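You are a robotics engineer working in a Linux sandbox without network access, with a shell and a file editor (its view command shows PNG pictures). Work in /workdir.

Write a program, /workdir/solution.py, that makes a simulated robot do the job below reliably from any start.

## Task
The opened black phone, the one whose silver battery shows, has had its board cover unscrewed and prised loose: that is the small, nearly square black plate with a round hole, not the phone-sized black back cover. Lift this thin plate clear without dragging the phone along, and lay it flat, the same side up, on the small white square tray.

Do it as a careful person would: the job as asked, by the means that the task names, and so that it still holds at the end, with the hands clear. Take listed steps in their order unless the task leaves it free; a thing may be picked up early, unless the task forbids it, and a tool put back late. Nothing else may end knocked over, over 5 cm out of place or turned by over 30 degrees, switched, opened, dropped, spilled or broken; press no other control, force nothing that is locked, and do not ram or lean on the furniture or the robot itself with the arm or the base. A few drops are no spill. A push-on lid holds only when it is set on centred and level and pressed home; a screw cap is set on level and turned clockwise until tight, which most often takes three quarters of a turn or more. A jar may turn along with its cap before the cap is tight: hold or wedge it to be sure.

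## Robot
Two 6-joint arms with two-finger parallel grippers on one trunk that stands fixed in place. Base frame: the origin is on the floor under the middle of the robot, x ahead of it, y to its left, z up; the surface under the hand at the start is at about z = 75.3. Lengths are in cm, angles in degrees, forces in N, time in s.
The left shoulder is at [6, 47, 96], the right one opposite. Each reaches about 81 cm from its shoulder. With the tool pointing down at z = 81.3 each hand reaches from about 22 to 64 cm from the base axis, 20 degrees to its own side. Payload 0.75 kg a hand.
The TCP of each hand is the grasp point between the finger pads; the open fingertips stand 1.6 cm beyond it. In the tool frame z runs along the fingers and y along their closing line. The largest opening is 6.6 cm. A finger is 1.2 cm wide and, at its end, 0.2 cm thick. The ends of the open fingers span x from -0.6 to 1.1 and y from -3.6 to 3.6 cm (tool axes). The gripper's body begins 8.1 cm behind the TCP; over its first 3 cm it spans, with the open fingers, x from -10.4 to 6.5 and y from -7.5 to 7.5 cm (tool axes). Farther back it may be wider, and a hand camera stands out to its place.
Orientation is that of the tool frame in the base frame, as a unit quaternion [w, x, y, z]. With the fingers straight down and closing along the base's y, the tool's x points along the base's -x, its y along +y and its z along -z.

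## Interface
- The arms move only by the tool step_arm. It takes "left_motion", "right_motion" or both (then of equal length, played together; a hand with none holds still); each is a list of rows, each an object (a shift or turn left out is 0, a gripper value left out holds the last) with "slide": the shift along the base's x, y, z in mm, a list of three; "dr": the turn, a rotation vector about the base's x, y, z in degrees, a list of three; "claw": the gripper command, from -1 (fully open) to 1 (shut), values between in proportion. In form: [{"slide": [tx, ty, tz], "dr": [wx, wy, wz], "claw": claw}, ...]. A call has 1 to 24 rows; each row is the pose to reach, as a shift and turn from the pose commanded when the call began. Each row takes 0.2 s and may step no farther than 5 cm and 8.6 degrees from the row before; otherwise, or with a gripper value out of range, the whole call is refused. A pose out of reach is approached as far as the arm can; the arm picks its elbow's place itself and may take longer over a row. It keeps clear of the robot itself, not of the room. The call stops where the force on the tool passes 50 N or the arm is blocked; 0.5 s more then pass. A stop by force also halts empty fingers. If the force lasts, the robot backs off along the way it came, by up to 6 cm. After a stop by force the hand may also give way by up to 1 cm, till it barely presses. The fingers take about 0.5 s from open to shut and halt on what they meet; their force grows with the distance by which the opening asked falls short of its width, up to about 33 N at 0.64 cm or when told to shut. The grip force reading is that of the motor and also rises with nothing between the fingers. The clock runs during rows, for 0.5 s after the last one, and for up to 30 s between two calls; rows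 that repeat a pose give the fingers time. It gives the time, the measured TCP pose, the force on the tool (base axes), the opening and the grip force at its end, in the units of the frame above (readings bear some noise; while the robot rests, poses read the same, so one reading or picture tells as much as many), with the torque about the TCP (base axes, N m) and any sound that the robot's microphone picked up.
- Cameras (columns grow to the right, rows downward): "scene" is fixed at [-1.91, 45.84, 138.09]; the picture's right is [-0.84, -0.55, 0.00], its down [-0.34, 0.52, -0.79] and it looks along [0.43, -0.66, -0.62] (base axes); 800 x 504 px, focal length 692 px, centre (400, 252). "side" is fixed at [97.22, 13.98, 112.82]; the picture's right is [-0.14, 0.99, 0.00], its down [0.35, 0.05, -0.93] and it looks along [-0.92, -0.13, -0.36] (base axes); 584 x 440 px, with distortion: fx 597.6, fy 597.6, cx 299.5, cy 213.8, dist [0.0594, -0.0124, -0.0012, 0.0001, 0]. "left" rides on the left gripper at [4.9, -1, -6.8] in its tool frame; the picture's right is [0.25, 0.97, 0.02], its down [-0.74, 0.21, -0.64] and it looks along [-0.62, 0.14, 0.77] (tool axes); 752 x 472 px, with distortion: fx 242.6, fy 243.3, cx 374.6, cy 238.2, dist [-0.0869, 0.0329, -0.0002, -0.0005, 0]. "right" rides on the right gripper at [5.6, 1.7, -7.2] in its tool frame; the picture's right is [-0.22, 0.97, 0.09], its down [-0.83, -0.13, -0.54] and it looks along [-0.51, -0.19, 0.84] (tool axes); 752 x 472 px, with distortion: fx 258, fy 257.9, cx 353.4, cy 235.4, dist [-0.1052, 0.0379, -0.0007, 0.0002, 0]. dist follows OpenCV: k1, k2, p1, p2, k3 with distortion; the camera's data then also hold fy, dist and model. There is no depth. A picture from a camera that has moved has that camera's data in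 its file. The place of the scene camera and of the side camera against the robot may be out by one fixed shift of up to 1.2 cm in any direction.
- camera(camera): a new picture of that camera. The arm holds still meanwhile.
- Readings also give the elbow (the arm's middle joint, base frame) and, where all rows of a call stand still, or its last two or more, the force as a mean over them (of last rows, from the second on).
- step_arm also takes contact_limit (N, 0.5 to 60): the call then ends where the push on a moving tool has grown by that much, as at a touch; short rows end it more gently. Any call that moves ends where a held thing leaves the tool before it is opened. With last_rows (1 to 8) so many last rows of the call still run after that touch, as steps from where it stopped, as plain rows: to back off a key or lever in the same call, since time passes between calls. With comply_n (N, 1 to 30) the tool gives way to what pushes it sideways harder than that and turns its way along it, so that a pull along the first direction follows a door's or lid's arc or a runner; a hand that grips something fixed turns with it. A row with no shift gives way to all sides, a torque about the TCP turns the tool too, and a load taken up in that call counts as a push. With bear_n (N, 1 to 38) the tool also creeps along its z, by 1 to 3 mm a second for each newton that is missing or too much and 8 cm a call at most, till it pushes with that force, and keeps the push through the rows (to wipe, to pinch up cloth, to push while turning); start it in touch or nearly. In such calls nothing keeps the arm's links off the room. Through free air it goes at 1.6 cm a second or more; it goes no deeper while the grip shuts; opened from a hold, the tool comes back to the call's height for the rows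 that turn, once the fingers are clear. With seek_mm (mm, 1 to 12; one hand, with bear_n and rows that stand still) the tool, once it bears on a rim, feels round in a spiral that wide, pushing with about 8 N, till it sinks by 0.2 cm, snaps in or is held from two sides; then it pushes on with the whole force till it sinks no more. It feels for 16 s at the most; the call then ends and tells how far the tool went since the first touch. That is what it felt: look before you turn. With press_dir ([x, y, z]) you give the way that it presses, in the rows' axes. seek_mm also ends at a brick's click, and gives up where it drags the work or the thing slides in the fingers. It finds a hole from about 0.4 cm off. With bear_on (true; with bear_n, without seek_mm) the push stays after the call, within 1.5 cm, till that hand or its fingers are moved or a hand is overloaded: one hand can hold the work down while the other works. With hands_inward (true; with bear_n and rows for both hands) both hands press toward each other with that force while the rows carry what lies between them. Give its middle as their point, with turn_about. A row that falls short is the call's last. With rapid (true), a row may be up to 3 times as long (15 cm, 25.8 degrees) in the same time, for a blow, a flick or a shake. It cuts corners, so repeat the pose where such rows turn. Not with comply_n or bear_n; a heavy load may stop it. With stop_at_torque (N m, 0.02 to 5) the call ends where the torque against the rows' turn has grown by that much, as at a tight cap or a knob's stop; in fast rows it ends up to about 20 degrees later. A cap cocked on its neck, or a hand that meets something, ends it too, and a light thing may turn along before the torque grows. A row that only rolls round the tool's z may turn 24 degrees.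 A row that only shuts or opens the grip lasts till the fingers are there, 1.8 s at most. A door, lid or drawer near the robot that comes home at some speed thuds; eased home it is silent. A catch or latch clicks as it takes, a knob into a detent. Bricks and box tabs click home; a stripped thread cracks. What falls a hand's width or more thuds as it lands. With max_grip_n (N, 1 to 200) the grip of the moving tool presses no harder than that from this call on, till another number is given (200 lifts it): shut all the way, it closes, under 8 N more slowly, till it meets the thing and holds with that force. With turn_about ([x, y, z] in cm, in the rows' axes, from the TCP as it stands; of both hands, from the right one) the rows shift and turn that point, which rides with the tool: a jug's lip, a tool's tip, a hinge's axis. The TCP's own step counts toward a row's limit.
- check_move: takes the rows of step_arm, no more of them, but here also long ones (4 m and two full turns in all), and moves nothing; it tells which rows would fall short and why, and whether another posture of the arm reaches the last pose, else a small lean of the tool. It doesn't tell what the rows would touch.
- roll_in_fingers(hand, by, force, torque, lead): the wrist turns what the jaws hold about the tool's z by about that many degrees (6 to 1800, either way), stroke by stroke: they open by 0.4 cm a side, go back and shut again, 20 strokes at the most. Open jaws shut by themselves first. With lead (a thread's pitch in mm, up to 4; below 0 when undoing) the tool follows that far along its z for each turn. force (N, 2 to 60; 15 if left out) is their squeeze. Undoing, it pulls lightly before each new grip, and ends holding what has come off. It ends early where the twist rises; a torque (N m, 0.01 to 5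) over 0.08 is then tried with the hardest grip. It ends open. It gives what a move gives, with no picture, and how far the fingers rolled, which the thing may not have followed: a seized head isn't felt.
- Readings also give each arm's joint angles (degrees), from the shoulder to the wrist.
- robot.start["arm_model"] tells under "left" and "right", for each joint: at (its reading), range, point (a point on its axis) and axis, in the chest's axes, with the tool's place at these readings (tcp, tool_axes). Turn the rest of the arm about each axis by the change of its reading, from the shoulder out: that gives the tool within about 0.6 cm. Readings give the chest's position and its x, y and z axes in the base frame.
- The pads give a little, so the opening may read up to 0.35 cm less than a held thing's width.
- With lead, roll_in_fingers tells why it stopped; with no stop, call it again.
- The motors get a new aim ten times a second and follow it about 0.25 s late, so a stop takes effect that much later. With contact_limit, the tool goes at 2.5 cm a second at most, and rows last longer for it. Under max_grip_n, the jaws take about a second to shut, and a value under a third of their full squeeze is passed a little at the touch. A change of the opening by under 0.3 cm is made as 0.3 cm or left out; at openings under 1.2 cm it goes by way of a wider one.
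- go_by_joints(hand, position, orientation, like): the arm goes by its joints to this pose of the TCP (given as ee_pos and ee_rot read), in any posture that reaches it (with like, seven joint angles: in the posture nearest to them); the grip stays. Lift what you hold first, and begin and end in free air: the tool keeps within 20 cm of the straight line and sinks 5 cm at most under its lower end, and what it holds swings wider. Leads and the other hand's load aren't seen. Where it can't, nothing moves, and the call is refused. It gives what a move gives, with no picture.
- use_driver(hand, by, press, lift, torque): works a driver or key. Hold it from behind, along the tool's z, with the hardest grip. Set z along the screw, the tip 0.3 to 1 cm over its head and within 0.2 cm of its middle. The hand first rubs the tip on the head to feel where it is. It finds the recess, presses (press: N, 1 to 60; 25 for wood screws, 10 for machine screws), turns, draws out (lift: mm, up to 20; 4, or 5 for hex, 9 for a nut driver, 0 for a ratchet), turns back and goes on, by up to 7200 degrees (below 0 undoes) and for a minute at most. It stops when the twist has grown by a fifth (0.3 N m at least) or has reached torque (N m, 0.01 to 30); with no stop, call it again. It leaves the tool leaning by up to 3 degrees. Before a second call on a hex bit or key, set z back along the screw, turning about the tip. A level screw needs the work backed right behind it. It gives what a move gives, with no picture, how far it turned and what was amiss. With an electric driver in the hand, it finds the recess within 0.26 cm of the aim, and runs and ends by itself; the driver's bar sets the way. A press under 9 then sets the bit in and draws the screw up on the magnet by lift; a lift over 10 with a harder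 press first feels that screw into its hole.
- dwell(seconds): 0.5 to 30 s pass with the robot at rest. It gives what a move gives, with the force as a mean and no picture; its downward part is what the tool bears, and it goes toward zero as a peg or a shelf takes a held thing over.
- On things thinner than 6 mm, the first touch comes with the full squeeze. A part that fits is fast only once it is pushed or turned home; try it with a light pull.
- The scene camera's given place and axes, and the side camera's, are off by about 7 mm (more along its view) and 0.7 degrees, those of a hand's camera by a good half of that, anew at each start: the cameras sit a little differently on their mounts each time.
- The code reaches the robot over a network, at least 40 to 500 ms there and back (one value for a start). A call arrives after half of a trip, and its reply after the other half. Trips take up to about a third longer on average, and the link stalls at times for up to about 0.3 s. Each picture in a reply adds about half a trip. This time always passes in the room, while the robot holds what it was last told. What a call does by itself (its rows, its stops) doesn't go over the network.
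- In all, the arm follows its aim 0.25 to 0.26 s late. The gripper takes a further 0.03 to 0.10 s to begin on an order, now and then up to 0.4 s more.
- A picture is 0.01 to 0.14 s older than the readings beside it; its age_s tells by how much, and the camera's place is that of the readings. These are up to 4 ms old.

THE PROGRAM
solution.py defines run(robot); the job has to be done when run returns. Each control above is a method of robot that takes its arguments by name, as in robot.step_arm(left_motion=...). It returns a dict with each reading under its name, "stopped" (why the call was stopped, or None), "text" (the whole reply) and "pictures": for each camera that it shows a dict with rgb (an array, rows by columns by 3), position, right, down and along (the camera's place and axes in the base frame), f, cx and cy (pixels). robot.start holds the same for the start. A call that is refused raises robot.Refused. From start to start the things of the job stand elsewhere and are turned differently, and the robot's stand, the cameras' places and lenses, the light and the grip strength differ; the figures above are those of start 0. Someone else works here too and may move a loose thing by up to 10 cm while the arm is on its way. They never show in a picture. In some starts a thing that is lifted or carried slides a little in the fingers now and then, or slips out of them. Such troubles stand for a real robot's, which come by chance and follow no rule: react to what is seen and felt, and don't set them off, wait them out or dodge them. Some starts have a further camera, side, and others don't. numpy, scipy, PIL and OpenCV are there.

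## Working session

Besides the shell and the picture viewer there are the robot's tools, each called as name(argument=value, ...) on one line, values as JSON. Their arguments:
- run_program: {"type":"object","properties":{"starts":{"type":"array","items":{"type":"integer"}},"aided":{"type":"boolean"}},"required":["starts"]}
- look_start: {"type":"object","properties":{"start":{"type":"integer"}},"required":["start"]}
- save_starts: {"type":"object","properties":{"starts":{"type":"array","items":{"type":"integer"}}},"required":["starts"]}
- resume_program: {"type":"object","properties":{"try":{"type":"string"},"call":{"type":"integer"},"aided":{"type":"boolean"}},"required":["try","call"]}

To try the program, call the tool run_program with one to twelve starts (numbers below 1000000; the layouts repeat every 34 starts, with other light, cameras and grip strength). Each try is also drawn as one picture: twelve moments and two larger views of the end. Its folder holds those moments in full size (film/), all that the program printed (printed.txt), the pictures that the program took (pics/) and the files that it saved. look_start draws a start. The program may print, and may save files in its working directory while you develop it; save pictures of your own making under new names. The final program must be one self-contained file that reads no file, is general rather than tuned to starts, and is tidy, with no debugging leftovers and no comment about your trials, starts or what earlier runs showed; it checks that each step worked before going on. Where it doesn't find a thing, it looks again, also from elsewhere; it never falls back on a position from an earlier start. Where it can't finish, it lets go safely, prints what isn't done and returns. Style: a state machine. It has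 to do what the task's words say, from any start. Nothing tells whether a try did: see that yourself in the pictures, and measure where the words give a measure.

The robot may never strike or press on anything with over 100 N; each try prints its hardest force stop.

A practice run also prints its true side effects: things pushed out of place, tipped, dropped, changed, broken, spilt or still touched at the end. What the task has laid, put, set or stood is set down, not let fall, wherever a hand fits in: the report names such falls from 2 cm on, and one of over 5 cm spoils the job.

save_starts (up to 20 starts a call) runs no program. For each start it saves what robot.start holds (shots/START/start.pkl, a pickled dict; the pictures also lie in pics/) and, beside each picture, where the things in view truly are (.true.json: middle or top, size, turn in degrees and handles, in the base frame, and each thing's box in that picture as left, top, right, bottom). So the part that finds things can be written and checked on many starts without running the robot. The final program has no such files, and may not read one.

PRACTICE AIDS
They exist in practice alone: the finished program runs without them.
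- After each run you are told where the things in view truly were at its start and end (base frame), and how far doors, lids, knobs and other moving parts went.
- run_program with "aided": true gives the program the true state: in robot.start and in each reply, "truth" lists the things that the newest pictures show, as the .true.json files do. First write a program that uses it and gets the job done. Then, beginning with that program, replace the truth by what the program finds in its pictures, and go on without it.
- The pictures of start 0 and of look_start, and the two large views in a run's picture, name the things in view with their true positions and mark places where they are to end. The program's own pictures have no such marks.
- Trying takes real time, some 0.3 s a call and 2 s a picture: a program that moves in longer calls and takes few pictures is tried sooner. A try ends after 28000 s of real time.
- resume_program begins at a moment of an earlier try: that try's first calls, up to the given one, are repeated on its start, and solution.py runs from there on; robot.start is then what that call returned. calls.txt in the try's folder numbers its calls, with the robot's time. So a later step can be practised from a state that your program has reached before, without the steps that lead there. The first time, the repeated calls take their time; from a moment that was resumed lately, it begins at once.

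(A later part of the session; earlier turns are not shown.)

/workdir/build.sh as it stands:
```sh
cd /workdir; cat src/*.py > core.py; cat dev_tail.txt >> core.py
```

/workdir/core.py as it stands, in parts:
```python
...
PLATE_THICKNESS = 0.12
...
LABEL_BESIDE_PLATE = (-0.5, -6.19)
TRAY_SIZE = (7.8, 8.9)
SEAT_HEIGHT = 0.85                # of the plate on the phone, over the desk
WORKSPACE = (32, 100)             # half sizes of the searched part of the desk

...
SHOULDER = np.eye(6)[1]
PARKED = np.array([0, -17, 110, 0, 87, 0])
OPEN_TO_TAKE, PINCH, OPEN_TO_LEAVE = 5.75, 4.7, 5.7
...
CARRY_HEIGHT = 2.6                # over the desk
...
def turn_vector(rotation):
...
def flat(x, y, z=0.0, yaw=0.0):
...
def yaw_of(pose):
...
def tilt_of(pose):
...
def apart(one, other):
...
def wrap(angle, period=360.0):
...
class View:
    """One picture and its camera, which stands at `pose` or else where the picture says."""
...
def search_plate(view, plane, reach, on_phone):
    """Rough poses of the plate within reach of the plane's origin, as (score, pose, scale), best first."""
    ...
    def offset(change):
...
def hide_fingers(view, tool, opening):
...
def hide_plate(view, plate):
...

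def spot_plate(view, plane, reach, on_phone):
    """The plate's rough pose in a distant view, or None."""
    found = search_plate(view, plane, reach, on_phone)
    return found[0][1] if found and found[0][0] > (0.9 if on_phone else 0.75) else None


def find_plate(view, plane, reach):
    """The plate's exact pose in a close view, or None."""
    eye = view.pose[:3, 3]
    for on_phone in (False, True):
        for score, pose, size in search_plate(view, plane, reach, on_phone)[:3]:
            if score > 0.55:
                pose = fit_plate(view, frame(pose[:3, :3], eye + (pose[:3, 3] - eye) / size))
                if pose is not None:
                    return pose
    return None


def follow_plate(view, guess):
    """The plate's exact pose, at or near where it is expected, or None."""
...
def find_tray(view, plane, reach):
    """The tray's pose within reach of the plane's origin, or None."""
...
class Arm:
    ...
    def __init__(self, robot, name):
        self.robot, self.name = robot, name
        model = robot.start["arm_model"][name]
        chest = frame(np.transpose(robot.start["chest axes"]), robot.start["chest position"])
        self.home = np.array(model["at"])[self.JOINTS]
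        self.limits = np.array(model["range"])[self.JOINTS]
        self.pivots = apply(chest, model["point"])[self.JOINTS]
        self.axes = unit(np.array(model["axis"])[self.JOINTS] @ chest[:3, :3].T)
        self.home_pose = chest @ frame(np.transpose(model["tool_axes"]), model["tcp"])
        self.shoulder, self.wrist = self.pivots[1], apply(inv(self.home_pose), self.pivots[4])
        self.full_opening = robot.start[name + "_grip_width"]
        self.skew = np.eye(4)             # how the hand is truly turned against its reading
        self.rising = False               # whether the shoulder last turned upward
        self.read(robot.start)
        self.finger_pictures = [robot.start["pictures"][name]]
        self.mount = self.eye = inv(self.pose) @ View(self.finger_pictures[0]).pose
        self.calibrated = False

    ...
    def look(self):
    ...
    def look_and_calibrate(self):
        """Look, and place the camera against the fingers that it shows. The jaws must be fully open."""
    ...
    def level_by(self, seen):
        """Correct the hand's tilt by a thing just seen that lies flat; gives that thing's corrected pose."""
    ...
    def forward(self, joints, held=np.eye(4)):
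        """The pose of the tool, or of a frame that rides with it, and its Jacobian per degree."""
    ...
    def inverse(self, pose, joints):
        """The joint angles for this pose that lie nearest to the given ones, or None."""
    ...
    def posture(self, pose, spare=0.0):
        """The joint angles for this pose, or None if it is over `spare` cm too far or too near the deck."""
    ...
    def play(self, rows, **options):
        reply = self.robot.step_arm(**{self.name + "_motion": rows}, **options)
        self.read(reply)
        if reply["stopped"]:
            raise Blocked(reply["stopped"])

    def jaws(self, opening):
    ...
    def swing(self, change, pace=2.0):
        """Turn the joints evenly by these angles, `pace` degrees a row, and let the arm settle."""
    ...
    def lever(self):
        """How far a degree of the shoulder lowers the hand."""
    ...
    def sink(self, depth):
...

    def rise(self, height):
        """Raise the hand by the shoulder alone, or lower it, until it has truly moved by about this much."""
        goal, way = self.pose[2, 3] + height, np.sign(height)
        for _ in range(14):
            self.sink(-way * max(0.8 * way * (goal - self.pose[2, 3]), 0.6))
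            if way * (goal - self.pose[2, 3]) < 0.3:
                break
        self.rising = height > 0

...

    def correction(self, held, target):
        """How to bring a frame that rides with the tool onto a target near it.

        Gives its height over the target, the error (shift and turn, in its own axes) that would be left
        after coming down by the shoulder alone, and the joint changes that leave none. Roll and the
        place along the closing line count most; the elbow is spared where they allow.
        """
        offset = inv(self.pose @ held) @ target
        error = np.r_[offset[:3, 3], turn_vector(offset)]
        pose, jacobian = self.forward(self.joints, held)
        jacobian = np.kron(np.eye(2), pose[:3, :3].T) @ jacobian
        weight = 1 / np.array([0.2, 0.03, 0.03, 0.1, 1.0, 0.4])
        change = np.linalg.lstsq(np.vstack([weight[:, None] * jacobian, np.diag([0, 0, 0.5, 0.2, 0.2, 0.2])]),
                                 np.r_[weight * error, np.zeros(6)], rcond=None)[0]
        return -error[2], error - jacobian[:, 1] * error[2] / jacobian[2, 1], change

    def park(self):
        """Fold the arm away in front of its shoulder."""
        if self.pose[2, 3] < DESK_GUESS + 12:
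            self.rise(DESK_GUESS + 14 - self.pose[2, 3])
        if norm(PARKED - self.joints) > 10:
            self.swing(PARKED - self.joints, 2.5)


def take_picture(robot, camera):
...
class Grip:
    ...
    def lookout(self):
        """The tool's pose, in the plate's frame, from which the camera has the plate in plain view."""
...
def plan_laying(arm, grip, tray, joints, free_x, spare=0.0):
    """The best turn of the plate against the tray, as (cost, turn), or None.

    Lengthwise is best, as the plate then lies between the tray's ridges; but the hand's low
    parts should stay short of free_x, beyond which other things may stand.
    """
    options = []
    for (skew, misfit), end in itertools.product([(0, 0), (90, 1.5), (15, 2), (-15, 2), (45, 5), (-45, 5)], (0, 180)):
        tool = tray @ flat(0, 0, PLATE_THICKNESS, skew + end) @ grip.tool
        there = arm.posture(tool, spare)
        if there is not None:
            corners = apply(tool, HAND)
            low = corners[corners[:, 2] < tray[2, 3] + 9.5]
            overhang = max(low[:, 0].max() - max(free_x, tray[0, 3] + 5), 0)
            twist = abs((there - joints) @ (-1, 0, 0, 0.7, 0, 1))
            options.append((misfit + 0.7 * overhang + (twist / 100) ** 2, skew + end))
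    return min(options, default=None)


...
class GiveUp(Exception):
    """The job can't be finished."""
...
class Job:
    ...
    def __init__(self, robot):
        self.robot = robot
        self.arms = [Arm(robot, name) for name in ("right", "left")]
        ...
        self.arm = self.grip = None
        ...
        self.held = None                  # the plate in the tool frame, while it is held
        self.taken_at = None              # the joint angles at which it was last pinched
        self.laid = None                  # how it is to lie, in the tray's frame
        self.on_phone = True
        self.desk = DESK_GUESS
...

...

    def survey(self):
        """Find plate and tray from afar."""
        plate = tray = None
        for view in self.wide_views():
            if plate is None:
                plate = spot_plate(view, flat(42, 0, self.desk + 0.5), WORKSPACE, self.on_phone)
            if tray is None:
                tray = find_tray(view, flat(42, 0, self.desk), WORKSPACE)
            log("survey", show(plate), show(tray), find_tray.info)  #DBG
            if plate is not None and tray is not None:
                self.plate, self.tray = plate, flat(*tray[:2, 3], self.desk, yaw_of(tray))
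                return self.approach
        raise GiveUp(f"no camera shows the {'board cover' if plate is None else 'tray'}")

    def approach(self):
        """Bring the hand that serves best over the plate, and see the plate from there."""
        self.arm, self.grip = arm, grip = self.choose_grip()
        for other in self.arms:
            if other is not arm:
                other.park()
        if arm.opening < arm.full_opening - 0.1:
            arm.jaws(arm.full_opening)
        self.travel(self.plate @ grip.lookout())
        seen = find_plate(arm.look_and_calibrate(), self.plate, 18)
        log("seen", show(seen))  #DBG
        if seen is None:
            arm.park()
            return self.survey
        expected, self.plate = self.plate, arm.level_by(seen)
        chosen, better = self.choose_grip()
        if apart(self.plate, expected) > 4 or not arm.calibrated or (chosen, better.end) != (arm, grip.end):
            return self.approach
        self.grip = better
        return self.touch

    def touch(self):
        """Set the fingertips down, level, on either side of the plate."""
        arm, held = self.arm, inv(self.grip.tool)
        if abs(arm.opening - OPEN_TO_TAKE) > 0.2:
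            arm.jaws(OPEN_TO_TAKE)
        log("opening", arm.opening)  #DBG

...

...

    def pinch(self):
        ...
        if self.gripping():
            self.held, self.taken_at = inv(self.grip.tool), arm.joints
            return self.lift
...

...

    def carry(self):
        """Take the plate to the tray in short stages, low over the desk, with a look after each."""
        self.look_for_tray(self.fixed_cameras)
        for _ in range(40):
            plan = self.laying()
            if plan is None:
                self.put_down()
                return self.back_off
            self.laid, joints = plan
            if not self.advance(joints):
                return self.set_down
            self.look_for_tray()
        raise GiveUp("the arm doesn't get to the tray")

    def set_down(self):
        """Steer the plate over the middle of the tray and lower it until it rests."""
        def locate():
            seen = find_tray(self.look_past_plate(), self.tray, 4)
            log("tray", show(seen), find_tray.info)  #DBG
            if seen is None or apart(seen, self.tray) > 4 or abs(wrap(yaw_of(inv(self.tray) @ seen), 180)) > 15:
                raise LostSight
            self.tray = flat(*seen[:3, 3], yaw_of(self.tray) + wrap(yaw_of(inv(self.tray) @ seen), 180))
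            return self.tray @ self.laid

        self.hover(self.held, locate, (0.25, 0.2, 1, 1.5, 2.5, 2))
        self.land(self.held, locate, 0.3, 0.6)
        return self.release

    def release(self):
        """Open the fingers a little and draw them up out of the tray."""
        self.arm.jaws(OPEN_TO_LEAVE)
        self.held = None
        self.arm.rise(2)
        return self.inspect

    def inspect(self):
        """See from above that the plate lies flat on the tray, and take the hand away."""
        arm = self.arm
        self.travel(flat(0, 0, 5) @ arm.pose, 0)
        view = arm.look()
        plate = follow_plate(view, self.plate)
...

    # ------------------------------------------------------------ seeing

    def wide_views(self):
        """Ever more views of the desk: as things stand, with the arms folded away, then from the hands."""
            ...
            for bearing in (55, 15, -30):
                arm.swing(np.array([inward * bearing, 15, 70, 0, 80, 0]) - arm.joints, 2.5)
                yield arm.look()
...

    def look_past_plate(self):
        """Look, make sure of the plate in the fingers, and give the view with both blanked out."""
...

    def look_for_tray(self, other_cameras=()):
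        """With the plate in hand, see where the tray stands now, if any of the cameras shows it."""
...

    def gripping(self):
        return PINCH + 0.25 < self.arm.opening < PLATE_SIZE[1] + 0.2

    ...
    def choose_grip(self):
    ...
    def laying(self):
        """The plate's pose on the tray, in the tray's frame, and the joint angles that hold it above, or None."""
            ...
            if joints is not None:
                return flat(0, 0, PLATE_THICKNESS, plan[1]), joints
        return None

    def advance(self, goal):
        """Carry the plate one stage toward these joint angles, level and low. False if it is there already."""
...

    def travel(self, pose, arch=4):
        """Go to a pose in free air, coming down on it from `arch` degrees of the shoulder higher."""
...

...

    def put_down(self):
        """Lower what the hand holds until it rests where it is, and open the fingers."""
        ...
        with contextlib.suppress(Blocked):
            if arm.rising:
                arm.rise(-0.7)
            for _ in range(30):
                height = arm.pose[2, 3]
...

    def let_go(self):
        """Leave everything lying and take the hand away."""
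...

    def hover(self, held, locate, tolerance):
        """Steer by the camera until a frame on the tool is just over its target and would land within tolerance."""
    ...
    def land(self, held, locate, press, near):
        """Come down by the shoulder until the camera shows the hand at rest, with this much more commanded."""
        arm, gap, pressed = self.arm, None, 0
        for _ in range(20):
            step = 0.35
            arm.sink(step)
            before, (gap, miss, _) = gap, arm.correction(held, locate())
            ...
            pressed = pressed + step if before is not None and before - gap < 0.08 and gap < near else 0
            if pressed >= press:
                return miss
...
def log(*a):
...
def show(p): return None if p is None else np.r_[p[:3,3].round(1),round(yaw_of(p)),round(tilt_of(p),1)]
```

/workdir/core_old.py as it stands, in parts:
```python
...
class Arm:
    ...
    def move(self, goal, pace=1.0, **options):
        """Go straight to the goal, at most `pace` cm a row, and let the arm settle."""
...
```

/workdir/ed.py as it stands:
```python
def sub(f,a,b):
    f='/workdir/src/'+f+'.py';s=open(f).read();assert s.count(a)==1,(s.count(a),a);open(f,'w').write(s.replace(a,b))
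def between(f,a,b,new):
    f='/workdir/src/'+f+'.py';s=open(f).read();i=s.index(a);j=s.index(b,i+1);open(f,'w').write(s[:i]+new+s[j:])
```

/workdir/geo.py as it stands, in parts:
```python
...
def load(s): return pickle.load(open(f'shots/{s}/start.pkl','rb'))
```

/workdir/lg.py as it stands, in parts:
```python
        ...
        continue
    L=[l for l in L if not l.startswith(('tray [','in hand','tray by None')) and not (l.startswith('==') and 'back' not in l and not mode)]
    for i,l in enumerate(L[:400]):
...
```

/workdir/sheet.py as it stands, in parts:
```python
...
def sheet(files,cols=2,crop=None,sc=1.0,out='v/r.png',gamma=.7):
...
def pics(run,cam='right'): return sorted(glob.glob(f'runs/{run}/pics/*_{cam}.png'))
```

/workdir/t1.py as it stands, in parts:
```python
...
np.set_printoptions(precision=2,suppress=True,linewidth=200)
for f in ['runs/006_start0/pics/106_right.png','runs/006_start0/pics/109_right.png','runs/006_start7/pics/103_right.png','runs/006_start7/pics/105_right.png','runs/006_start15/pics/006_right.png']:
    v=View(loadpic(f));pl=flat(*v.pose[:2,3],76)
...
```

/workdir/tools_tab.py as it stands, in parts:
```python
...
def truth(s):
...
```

View /workdir/v/r.png

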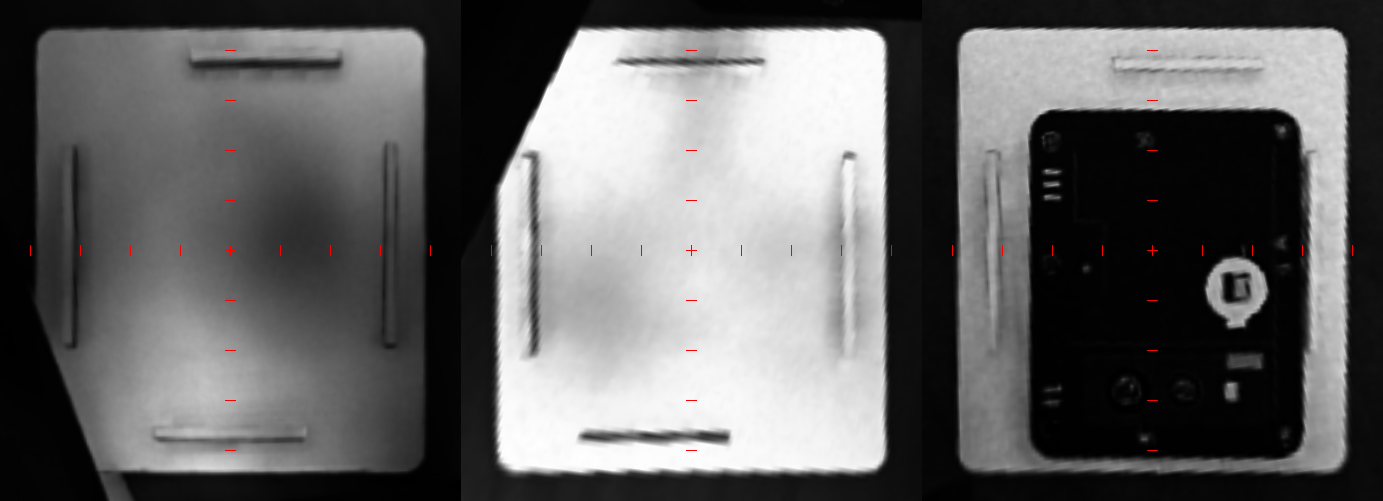

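```bash
cd /workdir && python3 lg.py 011_start1 | head -c 2200; grep -E "^tray" runs/011_start7/log.txt | head -22 | cut -c1-60; ls runs/011_start7/pics/*_right.png | sed 's/.*\///;s/_right.png//' | tr '\n' ' '; python3 -c "
from sheet import *
p=pics('011_start7');sheet([p[i] for i in (22,23,24,26)],cols=2,sc=0.9)"
```

```text
# 011_start1
survey [29.4 15.8 75.8 95. 0.] [30.2 -3.5 76.3 159. 0.1] 1.15
grip left 0 0
fingers [-0.14 0.18 -0.01 -0.21 0.19 0.11] [1. 1.]
seen [30.9 13.9 76.1 97. 2.7]
grip left 0 0
opening 5.70
4x hover 0.56 [0.13 0.04 -0.01 -0.4 0.15] [0.06 0.76 0.04 -0.29 0.31 0.41]
5x land -0.10 [0.09 0.12 0.16 0.02 0.03] 16.60
== back_off 49.40
seen [30.1 13.9 76.2 96. 0.1]
opening 5.70
4x hover 0.47 [-0.04 -0.01 0.15 0.29 -0.1] [-0.11 0.63 0.04 0.38 -0.18 -0.48]
4x land -0.11 [0.07 -0.02 0.61 -0.06 0.02] 14.50
== back_off 70.40
seen [30.1 13.9 76.2 96. 0.5]
opening 5.70
hover 0.73 [0. 0.03 0.16 0.01 0.03] [-0.04 1.04 -0.03 0.22 0.08 -0.17]
5x land -0.10 [0.01 -0.02 0.27 0.1 0.16] 13.30
pinch 5.21 8.60 [-0.04 0.03 0.11] [-0.1 0.26 0.3]
label [36.2 14.1 76. 96. 0.4] [30.6 13.2 78. 96. 2.7]
2x carry [31.7 8.8 79.1 108. 1.6] 5.20
trouble Blocked('stopped in row 8 (left hand): the held thing left the tool; the commanded pose is now the mea
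== back_off 104.40
seen [31.9 7.3 75.8 114. 5.2]
opening 5.70
4x hover 0.66 [0.04 0.01 0.12 -0.13 0.15] [-0.04 0.8 -0.02 0.14 0.14 0.02]
5x land -0.37 [0.07 0.05 0.11 0.24 0.31] 10.60
pinch 5.21 9.00 [-0.08 0.03 0.38] [-0.18 0.5 0.32]
6x carry [29.9 -5.2 79.8 68. 1.8] 5.20
hover 4.46 [-0.89 -0.53 -1.38 2.83 0.35] [-0.06 4.38 0.11 0.74 -2.82 0.38]
trouble Blocked('stopped in row 6 (left hand): the held thing left the tool; the commanded pose is now the mea
== back_off 164.40
seen [29.8 -5.5 75.5 68. 6.3]
final [-0.26 0.55 0.36] [1.54 0.54 -90.12]
Done: the board cover lies flat on the tray.

tray by None None 0
tray by scene [46.2 -16.8 74.8 159. 0.7] 1.04
tray by None None 0
tray by None None 0
tray by None None 0
tray by None None 0
tray by None None 0
tray by None [46.6 -15.9 75.2 160. 0.6] 1.08
tray by None [46.5 -16. 75.2 161. 0.7] 1.08
tray by None [46.4 -16.1 75.2 161. 0.6] 1.15
tray by None [46.3 -16.2 75.2 161. 0.3] 1.15
tray by None [46.1 -16.3 75.2 161. 0.5] 1.12
tray by None [46.1 -16.3 75.2 161. 0.5] 0.99
tray by None [46. -16.3 75.2 161. 0.6] 0.92
tray None 0
tray by None [46.3 -16.2 75.2 161. 0.3] 1.18
tray by None [46.2 -16.2 75.2 161. 0.2] 1.15
tray by None [46.1 -16.3 75.2 161. 0.4] 1.12
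tray by None [45.9 -16.3 75.2 161. 0.3] 0.95
tray [45.9 -16.3 75.2 161. 0.6] 0.83
tray None 0
tray by None [46.3 -16.2 75.2 161. 0.3] 1.20
000 010 014 016 018 020 023 025 027 029 031 034 042 043 046 048 051 053 055 058 060 062 065 067 070 072 078 088 096 098 101 106 109 116 124 126 129 134 143 150 153 155 160 168 176 178 181 186 194 201 204 206 211 219 227 229 231 236 238 241 243 245 247 256 270 273 275 
```

View /workdir/v/r.png

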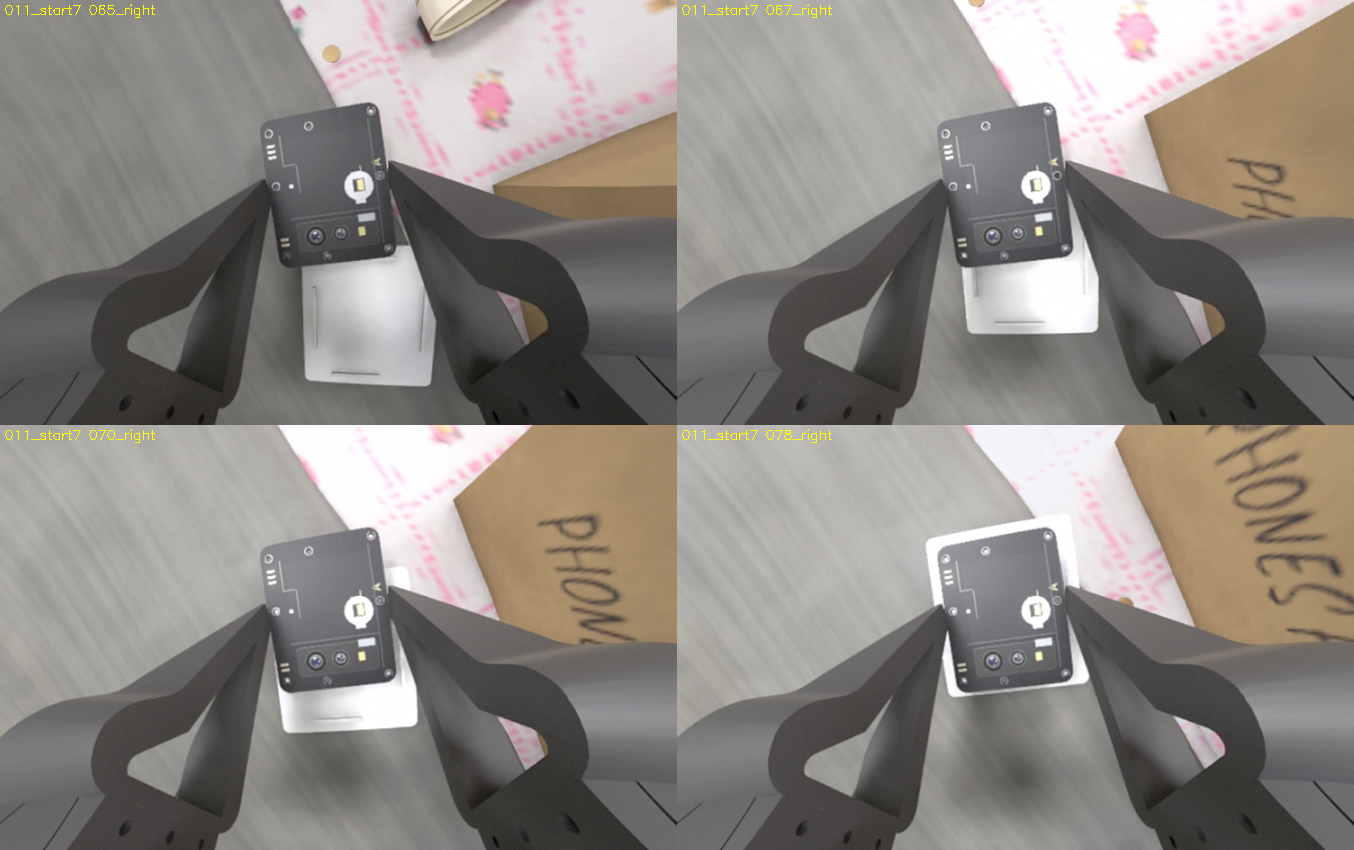

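```bash
cd /workdir && grep -E "^(land|hover)" runs/011_start1/log.txt | head -24 | cut -c1-62; for s in 1 3 17; do grep -E "^carry" runs/011_start$s/log.txt | awk '{printf "%s ", $4}'; echo; done; for s in 3 17 7; do grep -E "^(land)" runs/011_start$s/log.txt | head -4 | cut -c1-62; done
```

```text
hover 2.87 [-0.04 0.13 -0.6 -1.11 -1.39] [0.7 4.23 -0.36 -1.53
hover 0.96 [-0.34 -0.11 0.02 0.12 -0.27] [0.01 1.69 -0.66 0.23
hover 0.62 [-0.28 -0.19 -0.16 0.07 0.1] [-0.02 1.18 -0.59 -0.0
hover 0.56 [0.13 0.04 -0.01 -0.4 0.15] [0.06 0.76 0.04 -0.29 0
land 0.31 [0.1 0.08 0.07 -0.25 0.13] 3.40
land 0.14 [0.08 0.1 0.19 -0.18 0.12] 4.30
land -0.09 [0.09 0.1 0.19 -0.06 0.07] 6.10
land -0.10 [0.09 0.12 0.18 -0. 0.04] 11.60
land -0.10 [0.09 0.12 0.16 0.02 0.03] 16.60
hover 0.85 [0.26 0.25 0.42 -0.41 0.1] [0.05 1.02 0.3 0.23 0.46
hover 0.76 [0.22 0.13 0.14 -0.38 0.05] [0.05 0.93 0.24 -0.1 0.
hover 0.56 [-0.17 -0.12 -0.49 0.59 0.01] [0.06 0.73 0.14 -0.29
hover 0.47 [-0.04 -0.01 0.15 0.29 -0.1] [-0.11 0.63 0.04 0.38 
land 0.17 [0.05 0.02 0.31 0.01 -0.07] 4.50
land -0.11 [0.07 -0.03 0.36 -0.12 -0.08] 5.60
land -0.10 [0.07 -0.03 0.34 -0.05 -0.03] 9.10
land -0.11 [0.07 -0.02 0.61 -0.06 0.02] 14.50
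hover 0.73 [0. 0.03 0.16 0.01 0.03] [-0.04 1.04 -0.03 0.22 0.0
land 0.43 [0.01 0.02 0.19 -0.03 0.01] 4.70
land 0.22 [0. -0.01 0.26 0. -0.01] 5.80
land -0.10 [0.02 -0.04 0.29 -0.04 -0.02] 4.90
land -0.09 [0.01 -0.04 0.24 0. 0.05] 11.20
land -0.10 [0.01 -0.02 0.27 0.1 0.16] 13.30
hover 2.16 [-0.34 -0.46 -0.19 -2.79 -1.89] [-0.28 4.11 -2.79 -
77.9 79.1 77.8 79.6 78. 77.7 78.4 79.8 
78.9 78.8 78.5 78.8 78.7 78.6 78.8 78.7 78.4 
78.5 79. 78.9 79. 78.5 79.7 79. 79. 79. 79.1 79. 78.9 78.2 78.8 79. 79. 78.8 
land -0.01 [0.05 -0.06 -0.18 0.01 -0.24] 5.90
land -0.02 [0.05 -0.07 -0.36 -0.1 -0.21] 7.20
land -0.04 [0.03 -0.06 -0.38 -0.03 -0.18] 6.50
land 0.35 [-0.1 0.2 0.74 0.06 -0.15] 5.50
land 0.01 [0.06 -0.06 -0.29 0.22 0.45] 2.10
land 0.01 [0.06 -0.06 -0.04 0.25 0.11] 2.90
land -0.05 [0.09 -0.09 0.04 0.01 0.13] 5.10
land 0.32 [0.06 0.07 0.11 0.07 0.28] 4.20
land 0.31 [0.03 0.05 -0.22 0.63 0.08] 6.30
land 0.01 [0. -0.02 -0.42 0.45 -0.1] 5.60
land -0.01 [-0.02 0.02 -0. 0.71 -0.17] 3.40
land -0.01 [-0.03 0.02 -0.13 0.53 0.02] 8.50
```

```bash
cd /workdir && cat > t8.py <<'EOF'
from core import *
from geo import load,truth
E={}
for s in range(0,40):
    d=load(s);T=truth(s)['battery tray'];c=np.array(T['centre'])
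    for n in ('scene','side'):
        if n not in d['pictures']: continue
        v=View(d['pictures'][n]);p=find_tray(v,flat(c[0]+5,c[1]-5,c[2],17),14)
        if p is None: E.setdefault(n+' none',[]).append(s);continue
        e=v.pose[:3,3];q=e+(p[:3,3]-e)*(c[2]-e[2])/(p[2,3]-e[2])
        E.setdefault(n,[]).append((norm((p[:3,3]-c)[:2]),norm((q-c)[:2]),abs(wrap(yaw_of(p)-T['yaw'],180))))
for k,v in E.items():
    print(k,v) if 'none' in k else print(k,len(v),np.mean(v,0),np.max(v,0))
EOF
time python3 t8.py
```

```text
scene 40 [1.02 1.17 0.43] [3.   2.95 1.46]
side 40 [1.02 1.3  0.31] [3.31 4.62 0.95]
real	0m38.279s
user	0m38.350s
sys	0m0.080s
```

```bash
cd /workdir && cat > /tmp/e2.py <<'EOF'
from ed import *
between('d_arm','    def rise(self','    def correction','''    def wind(self, rising):
        """Take up the shoulder's slack, upward or downward, until the hand just begins to move."""
        way, height = (1 if rising else -1), self.pose[2, 3]
        for step in [] if self.rising == rising else [1.0] + [0.5] * 14:
            self.swing(-way * step * SHOULDER, 1.1)
            if way * (self.pose[2, 3] - height) > 0.2:
                break
        self.rising = rising

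    def rise(self, height):
        """Raise the hand by the shoulder alone until it has truly moved by about this much."""
        goal = self.pose[2, 3] + height
        self.wind(True)
        for _ in range(10):
            if self.pose[2, 3] < goal - 0.3:
                self.sink(min(0.8 * (self.pose[2, 3] - goal), -0.5))

    def go(self, joints, pace=2.5):
        """Go to these joint angles without sagging or riding up on the way."""
        if abs(joints[1] - self.joints[1]) > 0.6:
            self.wind(joints[1] < self.joints[1])
        change = joints - self.joints
        change[1] *= self.rising == (change[1] < 0)
        self.swing(change, pace)

''')
sub('d_arm','self.rising = False               # whether the shoulder last turned upward','self.rising = None                # whether the shoulder last turned upward, if that is known')
sub('d_arm','''        if reply["stopped"]:
''','''        if reply["stopped"]:
            self.rising = None
''')
sub('d_arm','''            self.swing(PARKED - self.joints, 2.5)''','''            self.go(PARKED)''')
between('e_plan','''    Lengthwise is best''','''        tool = tray @''','''    The plate is to span the tray's low ridges, best square to them: down between them the fingers
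    would have no room to open. The hand's low parts should stay short of free_x, beyond which
    other things may stand.
    """
    options = []
    for skew, end in itertools.product((0, 20, -20, 40, -40, 60, -60), (0, 180)):
''')
sub('e_plan','options.append((misfit + 0.7','options.append(((skew != 0) + abs(skew) / 40 + 0.7')
between('c_find','def spot_plate','def find_plate','')
between('f_job','    def survey(self)','    def touch','''    def survey(self):
        """Find plate and tray from afar."""
        desk, best, plate = flat(42, 0, self.desk), 0.75, None
        for view in self.wide_views():
            tray = find_tray(view, desk, WORKSPACE) if self.tray is None else None
            if tray is not None:
                self.tray = flat(*tray[:2, 3], self.desk, yaw_of(tray))
            for on_phone in {self.on_phone, False}:
                for score, pose, _ in search_plate(view, desk @ flat(0, 0, 0.5), WORKSPACE, on_phone):
                    score -= 0.1 * (on_phone != self.on_phone)
                    if score > best and all(apart(pose, place) > 3 for place in self.searched):
                        best, plate = score, pose
            log("survey", show(plate), best, show(self.tray), find_tray.info)  #DBG
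            if best > 0.9 and self.tray is not None:
                break
        if plate is None or self.tray is None:
            raise GiveUp(f"no camera shows the {'board cover' if plate is None else 'tray'}")
        self.plate = plate
        return self.approach

    def approach(self):
        """Bring the hand that serves best over the plate, and see the plate from there."""
        self.arm, self.grip = arm, grip = self.choose_grip()
        for other in self.arms:
            if other is not arm:
                other.park()
        if arm.opening < arm.full_opening - 0.1:
            arm.jaws(arm.full_opening)
        for shift in ((0, 0, 0), (0, 0, 5), (4, 0, 5), (-4, 0, 5)):
            self.travel(self.plate @ flat(*shift) @ grip.lookout())
            view = arm.look_and_calibrate()
            seen = find_plate(view, self.plate, 18)
            log("seen", show(seen))  #DBG
            if seen is not None and arm.calibrated:
                break
        else:
            self.searched += [self.plate] if seen is None else []
            arm.park()
            return self.survey
        if not self.on_phone and self.lies_on_tray(view, seen):
            return self.withdraw
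        expected, self.plate = self.plate, arm.level_by(seen)
        chosen, better = self.choose_grip()
        if apart(self.plate, expected) > 4 or (chosen, better.end) != (arm, grip.end):
            return self.approach
        self.grip = better
        return self.touch

''')
sub('f_job','self.held, self.taken_at = inv(self.grip.tool), arm.joints','self.held = inv(self.grip.tool)')
sub('f_job','''        self.taken_at = None              # the joint angles at which it was last pinched
''','''        self.searched = []                # places where a close look didn't find the plate
''')
between('f_job','    def carry(self)','    # ------------------------------------------------------------ seeing','''    def carry(self):
        """Take the plate to the tray in short stages, level and low over the desk, with a look before each."""
        arm = self.arm
        for _ in range(40):
            self.look_for_tray()
            plan = self.laying()
            if plan is None:
                self.put_down()
                return self.back_off
            self.laid, goal = plan
            here, there = arm.pose @ self.held, arm.forward(goal, self.held)[0]
            stages = max(apart(here, there) / 4, norm(goal - arm.joints) / 25)
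            log("carry", show(here), arm.opening)  #DBG
            if stages < 0.4:
                return self.set_down
            stage = arm.joints + (goal - arm.joints) / np.ceil(stages)
            ahead = arm.forward(stage, self.held)[0]
            level = arm.inverse(flat(*ahead[:2, 3], self.desk + CARRY_HEIGHT, yaw_of(ahead)) @ inv(self.held), stage)
            arm.go(stage if level is None else level, 2.0)
        raise GiveUp("the arm doesn't get to the tray")

    def set_down(self):
        """Steer the plate over the middle of the tray and lower it until it rests.

        The plate may hide the tray for part of the way down; then the last sighting holds.
        """
        def locate():
            seen = find_tray(self.look_past_plate(), self.tray, 14)
            log("tray", show(seen), find_tray.info)  #DBG
            if seen is not None:
                shift, twist = apart(seen, self.tray), wrap(yaw_of(seen) - yaw_of(self.tray), 180)
                self.tray = flat(*seen[:3, 3], yaw_of(self.tray) + twist)
                if shift > 3 or abs(twist) > 15:
                    raise LostSight
            return self.tray @ self.laid

        self.hover(self.held, locate, (0.2, 0.2, 1, 1.5, 2.5, 2))
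        self.land(self.held, locate, 0.3, 0.6)
        return self.release

    def release(self):
        """Open the fingers a little, draw them up, and see that nothing came along."""
        arm = self.arm
        self.held = None
        for opening in (OPEN_TO_LEAVE, OPEN_TO_LEAVE - 0.3, OPEN_TO_LEAVE + 0.3):
            arm.jaws(opening)
            arm.rise(1.5)
            seen = follow_plate(arm.look(), self.plate)
            if seen is None or (inv(seen @ self.grip.tool) @ arm.pose)[2, 3] < -0.3:
                return self.inspect
            self.lower()
        raise GiveUp("it doesn't come off the fingers")

    def inspect(self):
        """See from above that the plate lies flat on the tray; if not, it is taken up again."""
        arm = self.arm
        self.travel(flat(0, 0, 5) @ arm.pose, 0)
        view = arm.look()
        seen = follow_plate(view, self.plate)
        if seen is not None:
            self.plate = seen
            if self.lies_on_tray(view, seen):
                return self.withdraw
        if self.visits[self.release] > 3:
            raise GiveUp("after several layings it isn't seen to lie flat in the middle")
        return self.approach

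    def withdraw(self):
        """Take the hand well away."""
        self.arm.rise(8)
        return None

    def back_off(self):
        """After a miss, a slip, a stop or a loss of sight: get clear, and go on from what the hand then holds."""
        arm = self.arm
        if arm is None:
            return self.survey
        if self.held is not None and self.gripping():
            arm.rise(self.desk + CARRY_HEIGHT - (arm.pose @ self.held)[2, 3])
            return self.carry
        self.held = None
        arm.jaws(OPEN_TO_TAKE)
        arm.rise(max(self.desk + 4.2 - arm.pose[2, 3], 1))
        seen = find_plate(arm.look(), flat(*arm.pose[:2, 3], self.desk + 0.5), 18)
        log("seen", show(seen))  #DBG
        if seen is None:
            self.plate = flat(*self.plate[:2, 3], self.desk + 0.5, yaw_of(self.plate))
            return self.approach
        self.plate, offset = seen, inv(arm.pose @ inv(self.grip.tool)) @ seen
        if apart(seen, self.tray) < 1.5:
            return self.inspect
        beneath = norm(offset[:2, 3]) < 2.5 and abs(yaw_of(offset)) < 10
        in_reach = self.laying() and arm.posture(seen @ self.grip.tool, 1) is not None
        return self.touch if beneath and in_reach else self.approach

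''')
between('f_job','    def look_for_tray','    def gripping','''    def look_for_tray(self):
        """With the plate in hand, see where the tray stands now. The fixed cameras tell only of a large shift."""
        last = flat(*self.tray[:2, 3], self.desk + 0.1, yaw_of(self.tray))
        for name in (None, *self.fixed_cameras):
            seen = find_tray(View(take_picture(self.robot, name)) if name else self.look_past_plate(), last, 14)
            log("tray by", name, show(seen), find_tray.info)  #DBG
            if seen is not None:
                if not name or apart(seen, last) > 4:
                    self.tray = flat(*seen[:2, 3], (last if name else seen)[2, 3], yaw_of(seen))
                return

    def lies_on_tray(self, view, plate):
        """Whether this view shows the plate lying flat about the middle of the tray."""
        hide_fingers(view, self.arm.pose, self.arm.opening)
        hide_plate(view, plate)
        tray = find_tray(view, self.tray, 14)
        if tray is None:
            return False
        self.tray = flat(*tray[:3, 3], yaw_of(tray))
        log("final", (inv(tray) @ plate)[:3, 3], turn_vector(inv(tray) @ plate))  #DBG
        return apart(plate, tray) < 1 and tilt_of(inv(tray) @ plate) < 5

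''')
between('f_job','    def advance','    def travel','')
between('f_job','    def put_down','    def let_go','''    def lower(self):
        """Lower the hand where it is until the readings show it at rest."""
        arm, stalls = self.arm, 0
        with contextlib.suppress(Blocked):
            arm.wind(False)
            for _ in range(30):
                height = arm.pose[2, 3]
                arm.sink(0.4)
                stalls = stalls + 1 if height - arm.pose[2, 3] < 0.15 else 0
                if stalls == 2:
                    break

    def put_down(self):
        """Set the plate down where it is."""
        self.lower()
        self.held = None
        self.arm.jaws(OPEN_TO_LEAVE)

''')
sub('f_job','''            if arm.rising:
                arm.rise(-0.7)
            gap,''','''            arm.wind(False)
            gap,''')
sub('f_job','''        arm, gap, pressed = self.arm, None, 0
        for _ in range(20):
            step = 0.35
''','''        arm, gap, pressed, step = self.arm, None, 0, 0.35
        for _ in range(20):
''')
sub('f_job','if pressed >= press:','if pressed >= press * min(arm.lever(), 1) ** 2:')
sub('f_job','return flat(0, 0, PLATE_THICKNESS, plan[1]), joints','return flat(0, 0, RIDGE_HEIGHT + PLATE_THICKNESS, plan[1]), joints')
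sub('f_job','arm.swing(np.array([inward * bearing, 15, 70, 0, 80, 0]) - arm.joints, 2.5)','arm.go(np.array([inward * bearing, 15, 70, 0, 80, 0]))')
sub('a_head','''TRAY_SIZE = (7.8, 8.9)
''','''TRAY_SIZE = (7.8, 8.9)
RIDGE_HEIGHT = 0.2                # of the four low ridges on the tray
''')
sub('d_arm','''        self.rising = rising

    def rise''','''        if self.rising != rising: log("wind", rising, round(self.reply["clock"] - t0, 1), self.pose[2, 3] - height)  #DBG
        self.rising = rising

    def rise''')
sub('d_arm','''        for step in [] if''','''        t0 = self.reply["clock"]  #DBG
        for step in [] if''')
EOF
PYTHONPATH=. python3 /tmp/e2.py && sh build.sh && cp core.py solution.py && cat t5.py | head -20 && sed -i "s/('tray \[','in hand','tray by None')/('tray [','in hand','tray by','wind')/" lg.py && python3 t5.py 2>&1 | cut -c1-60 | paste - - | head -30
```

```text
from geo import *
from core import *
import time
for s in range(34):
    S=load(s);T=truth(s)
    class R: start=S
    arms=[Arm(R,h) for h in('right','left')];P,Y=[flat(*T[k]['centre'],T[k]['yaw']) for k in('board cover','battery tray')]
    t=time.time();r=plan_taking(arms,P,Y,P[0,3]+8,None)
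    if r is None: print(s,None);continue
    a,g=r;q=a.posture(P@g.tool,.7);c,tn=plan_laying(a,g,Y,q,P[0,3]+8);G=Y@flat(0,0,0,tn)
    print(s,a.name[0],g.end,g.lean,'turn',tn,'c%.1f'%c,'low az',round((yaw_of(G)+180+g.end)%360),'x%.0f'%Y[0,3],q[[1,2,5]].astype(int),a.posture(G@g.tool,1).astype(int),'%.1fs'%(time.time()-t))
0 r 0 14 turn 60 c2.9 low az 251 x42 [ 61  44 145] [ 45  43 	1 l 0 0 turn 180 c0.4 low az 339 x30 [ 29 106 -29] [64 57 52
2 r 0 12 turn 180 c0.7 low az 351 x34 [ 63  40 144] [45 39 9	3 r 0 26 turn 0 c0.1 low az 293 x36 [ 62  43 142] [ 37  34 1
4 r 0 12 turn 0 c2.6 low az 312 x34 [ 62  40 146] [46 36 94 	5 r 0 16 turn 120 c3.8 low az 263 x43 [ 63  40 144] [ 38  39
6 l 0 0 turn 0 c0.6 low az 348 x35 [ 28 108 -31] [59 59 48  	7 r 0 38 turn -60 c5.1 low az 279 x46 [ 66  41 126] [22 43 9
8 l 180 12 turn 160 c1.5 low az 92 x31 [ 34 100 130] [ 65  6	9 l 180 0 turn 0 c0.8 low az 4 x28 [ 28 107 146] [63 46 75  
10 l 0 12 turn -40 c4.1 low az 126 x30 [ 37  95 -27] [  68  	11 r 0 0 turn 180 c0.0 low az 262 x37 [ 53  58 154] [ 29  23
12 r 0 20 turn 0 c0.2 low az 303 x30 [ 64  40 150] [ 47  34 	13 r 0 4 turn 0 c1.9 low az 322 x40 [ 62  43 151] [36 35 97 
14 r 0 14 turn 200 c1.5 low az 244 x41 [ 62  40 142] [ 46  4	15 r 0 0 turn 180 c0.0 low az 291 x36 [ 60  45 151] [ 43  31
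16 r 0 0 turn 180 c0.2 low az 264 x33 [ 47  69 134] [-48  28	17 r 0 28 turn 240 c2.5 low az 251 x40 [ 63  42 141] [ 35  2
18 l 180 16 turn 60 c2.6 low az 61 x30 [ 28 112 118] [ 62  6	19 l 180 0 turn 0 c0.0 low az 72 x30 [ 37  92 143] [ 64  56 
20 r 0 20 turn 140 c2.9 low az 359 x24 [ 61  45 150] [ 50  3	21 r 0 28 turn 120 c3.3 low az 260 x47 [ 64  40 140] [27 37 
22 l 180 0 turn 180 c0.8 low az 358 x37 [ 35  96 140] [56 61	23 r 0 0 turn 180 c0.2 low az 311 x31 [ 51  64 160] [ 32  17
24 r 0 8 turn -40 c2.2 low az 245 x42 [ 62  40 154] [ 44  41	25 l 180 6 turn -20 c1.5 low az 104 x36 [ 52  62 127] [ 60  
26 r 0 16 turn 40 c2.7 low az 357 x25 [ 54  59 142] [ 54  34	27 r 0 0 turn 0 c0.2 low az 274 x36 [ 63  40 155] [ 34  25 1
28 r 0 18 turn 240 c3.1 low az 348 x25 [ 54  62 148] [54 37 	29 l 180 26 turn 140 c2.1 low az 40 x24 [ 35 102 103] [63 60
30 r 0 10 turn 0 c0.4 low az 327 x29 [ 60  44 146] [55 37 92	31 r 0 36 turn 20 c1.5 low az 245 x44 [ 66  40 125] [ 34  34
32 r 0 0 turn 180 c0.8 low az 358 x30 [ 59  47 152] [58 37 9	33 l 180 12 turn 240 c2.5 low az 97 x33 [ 43  82 121] [ 63  
```

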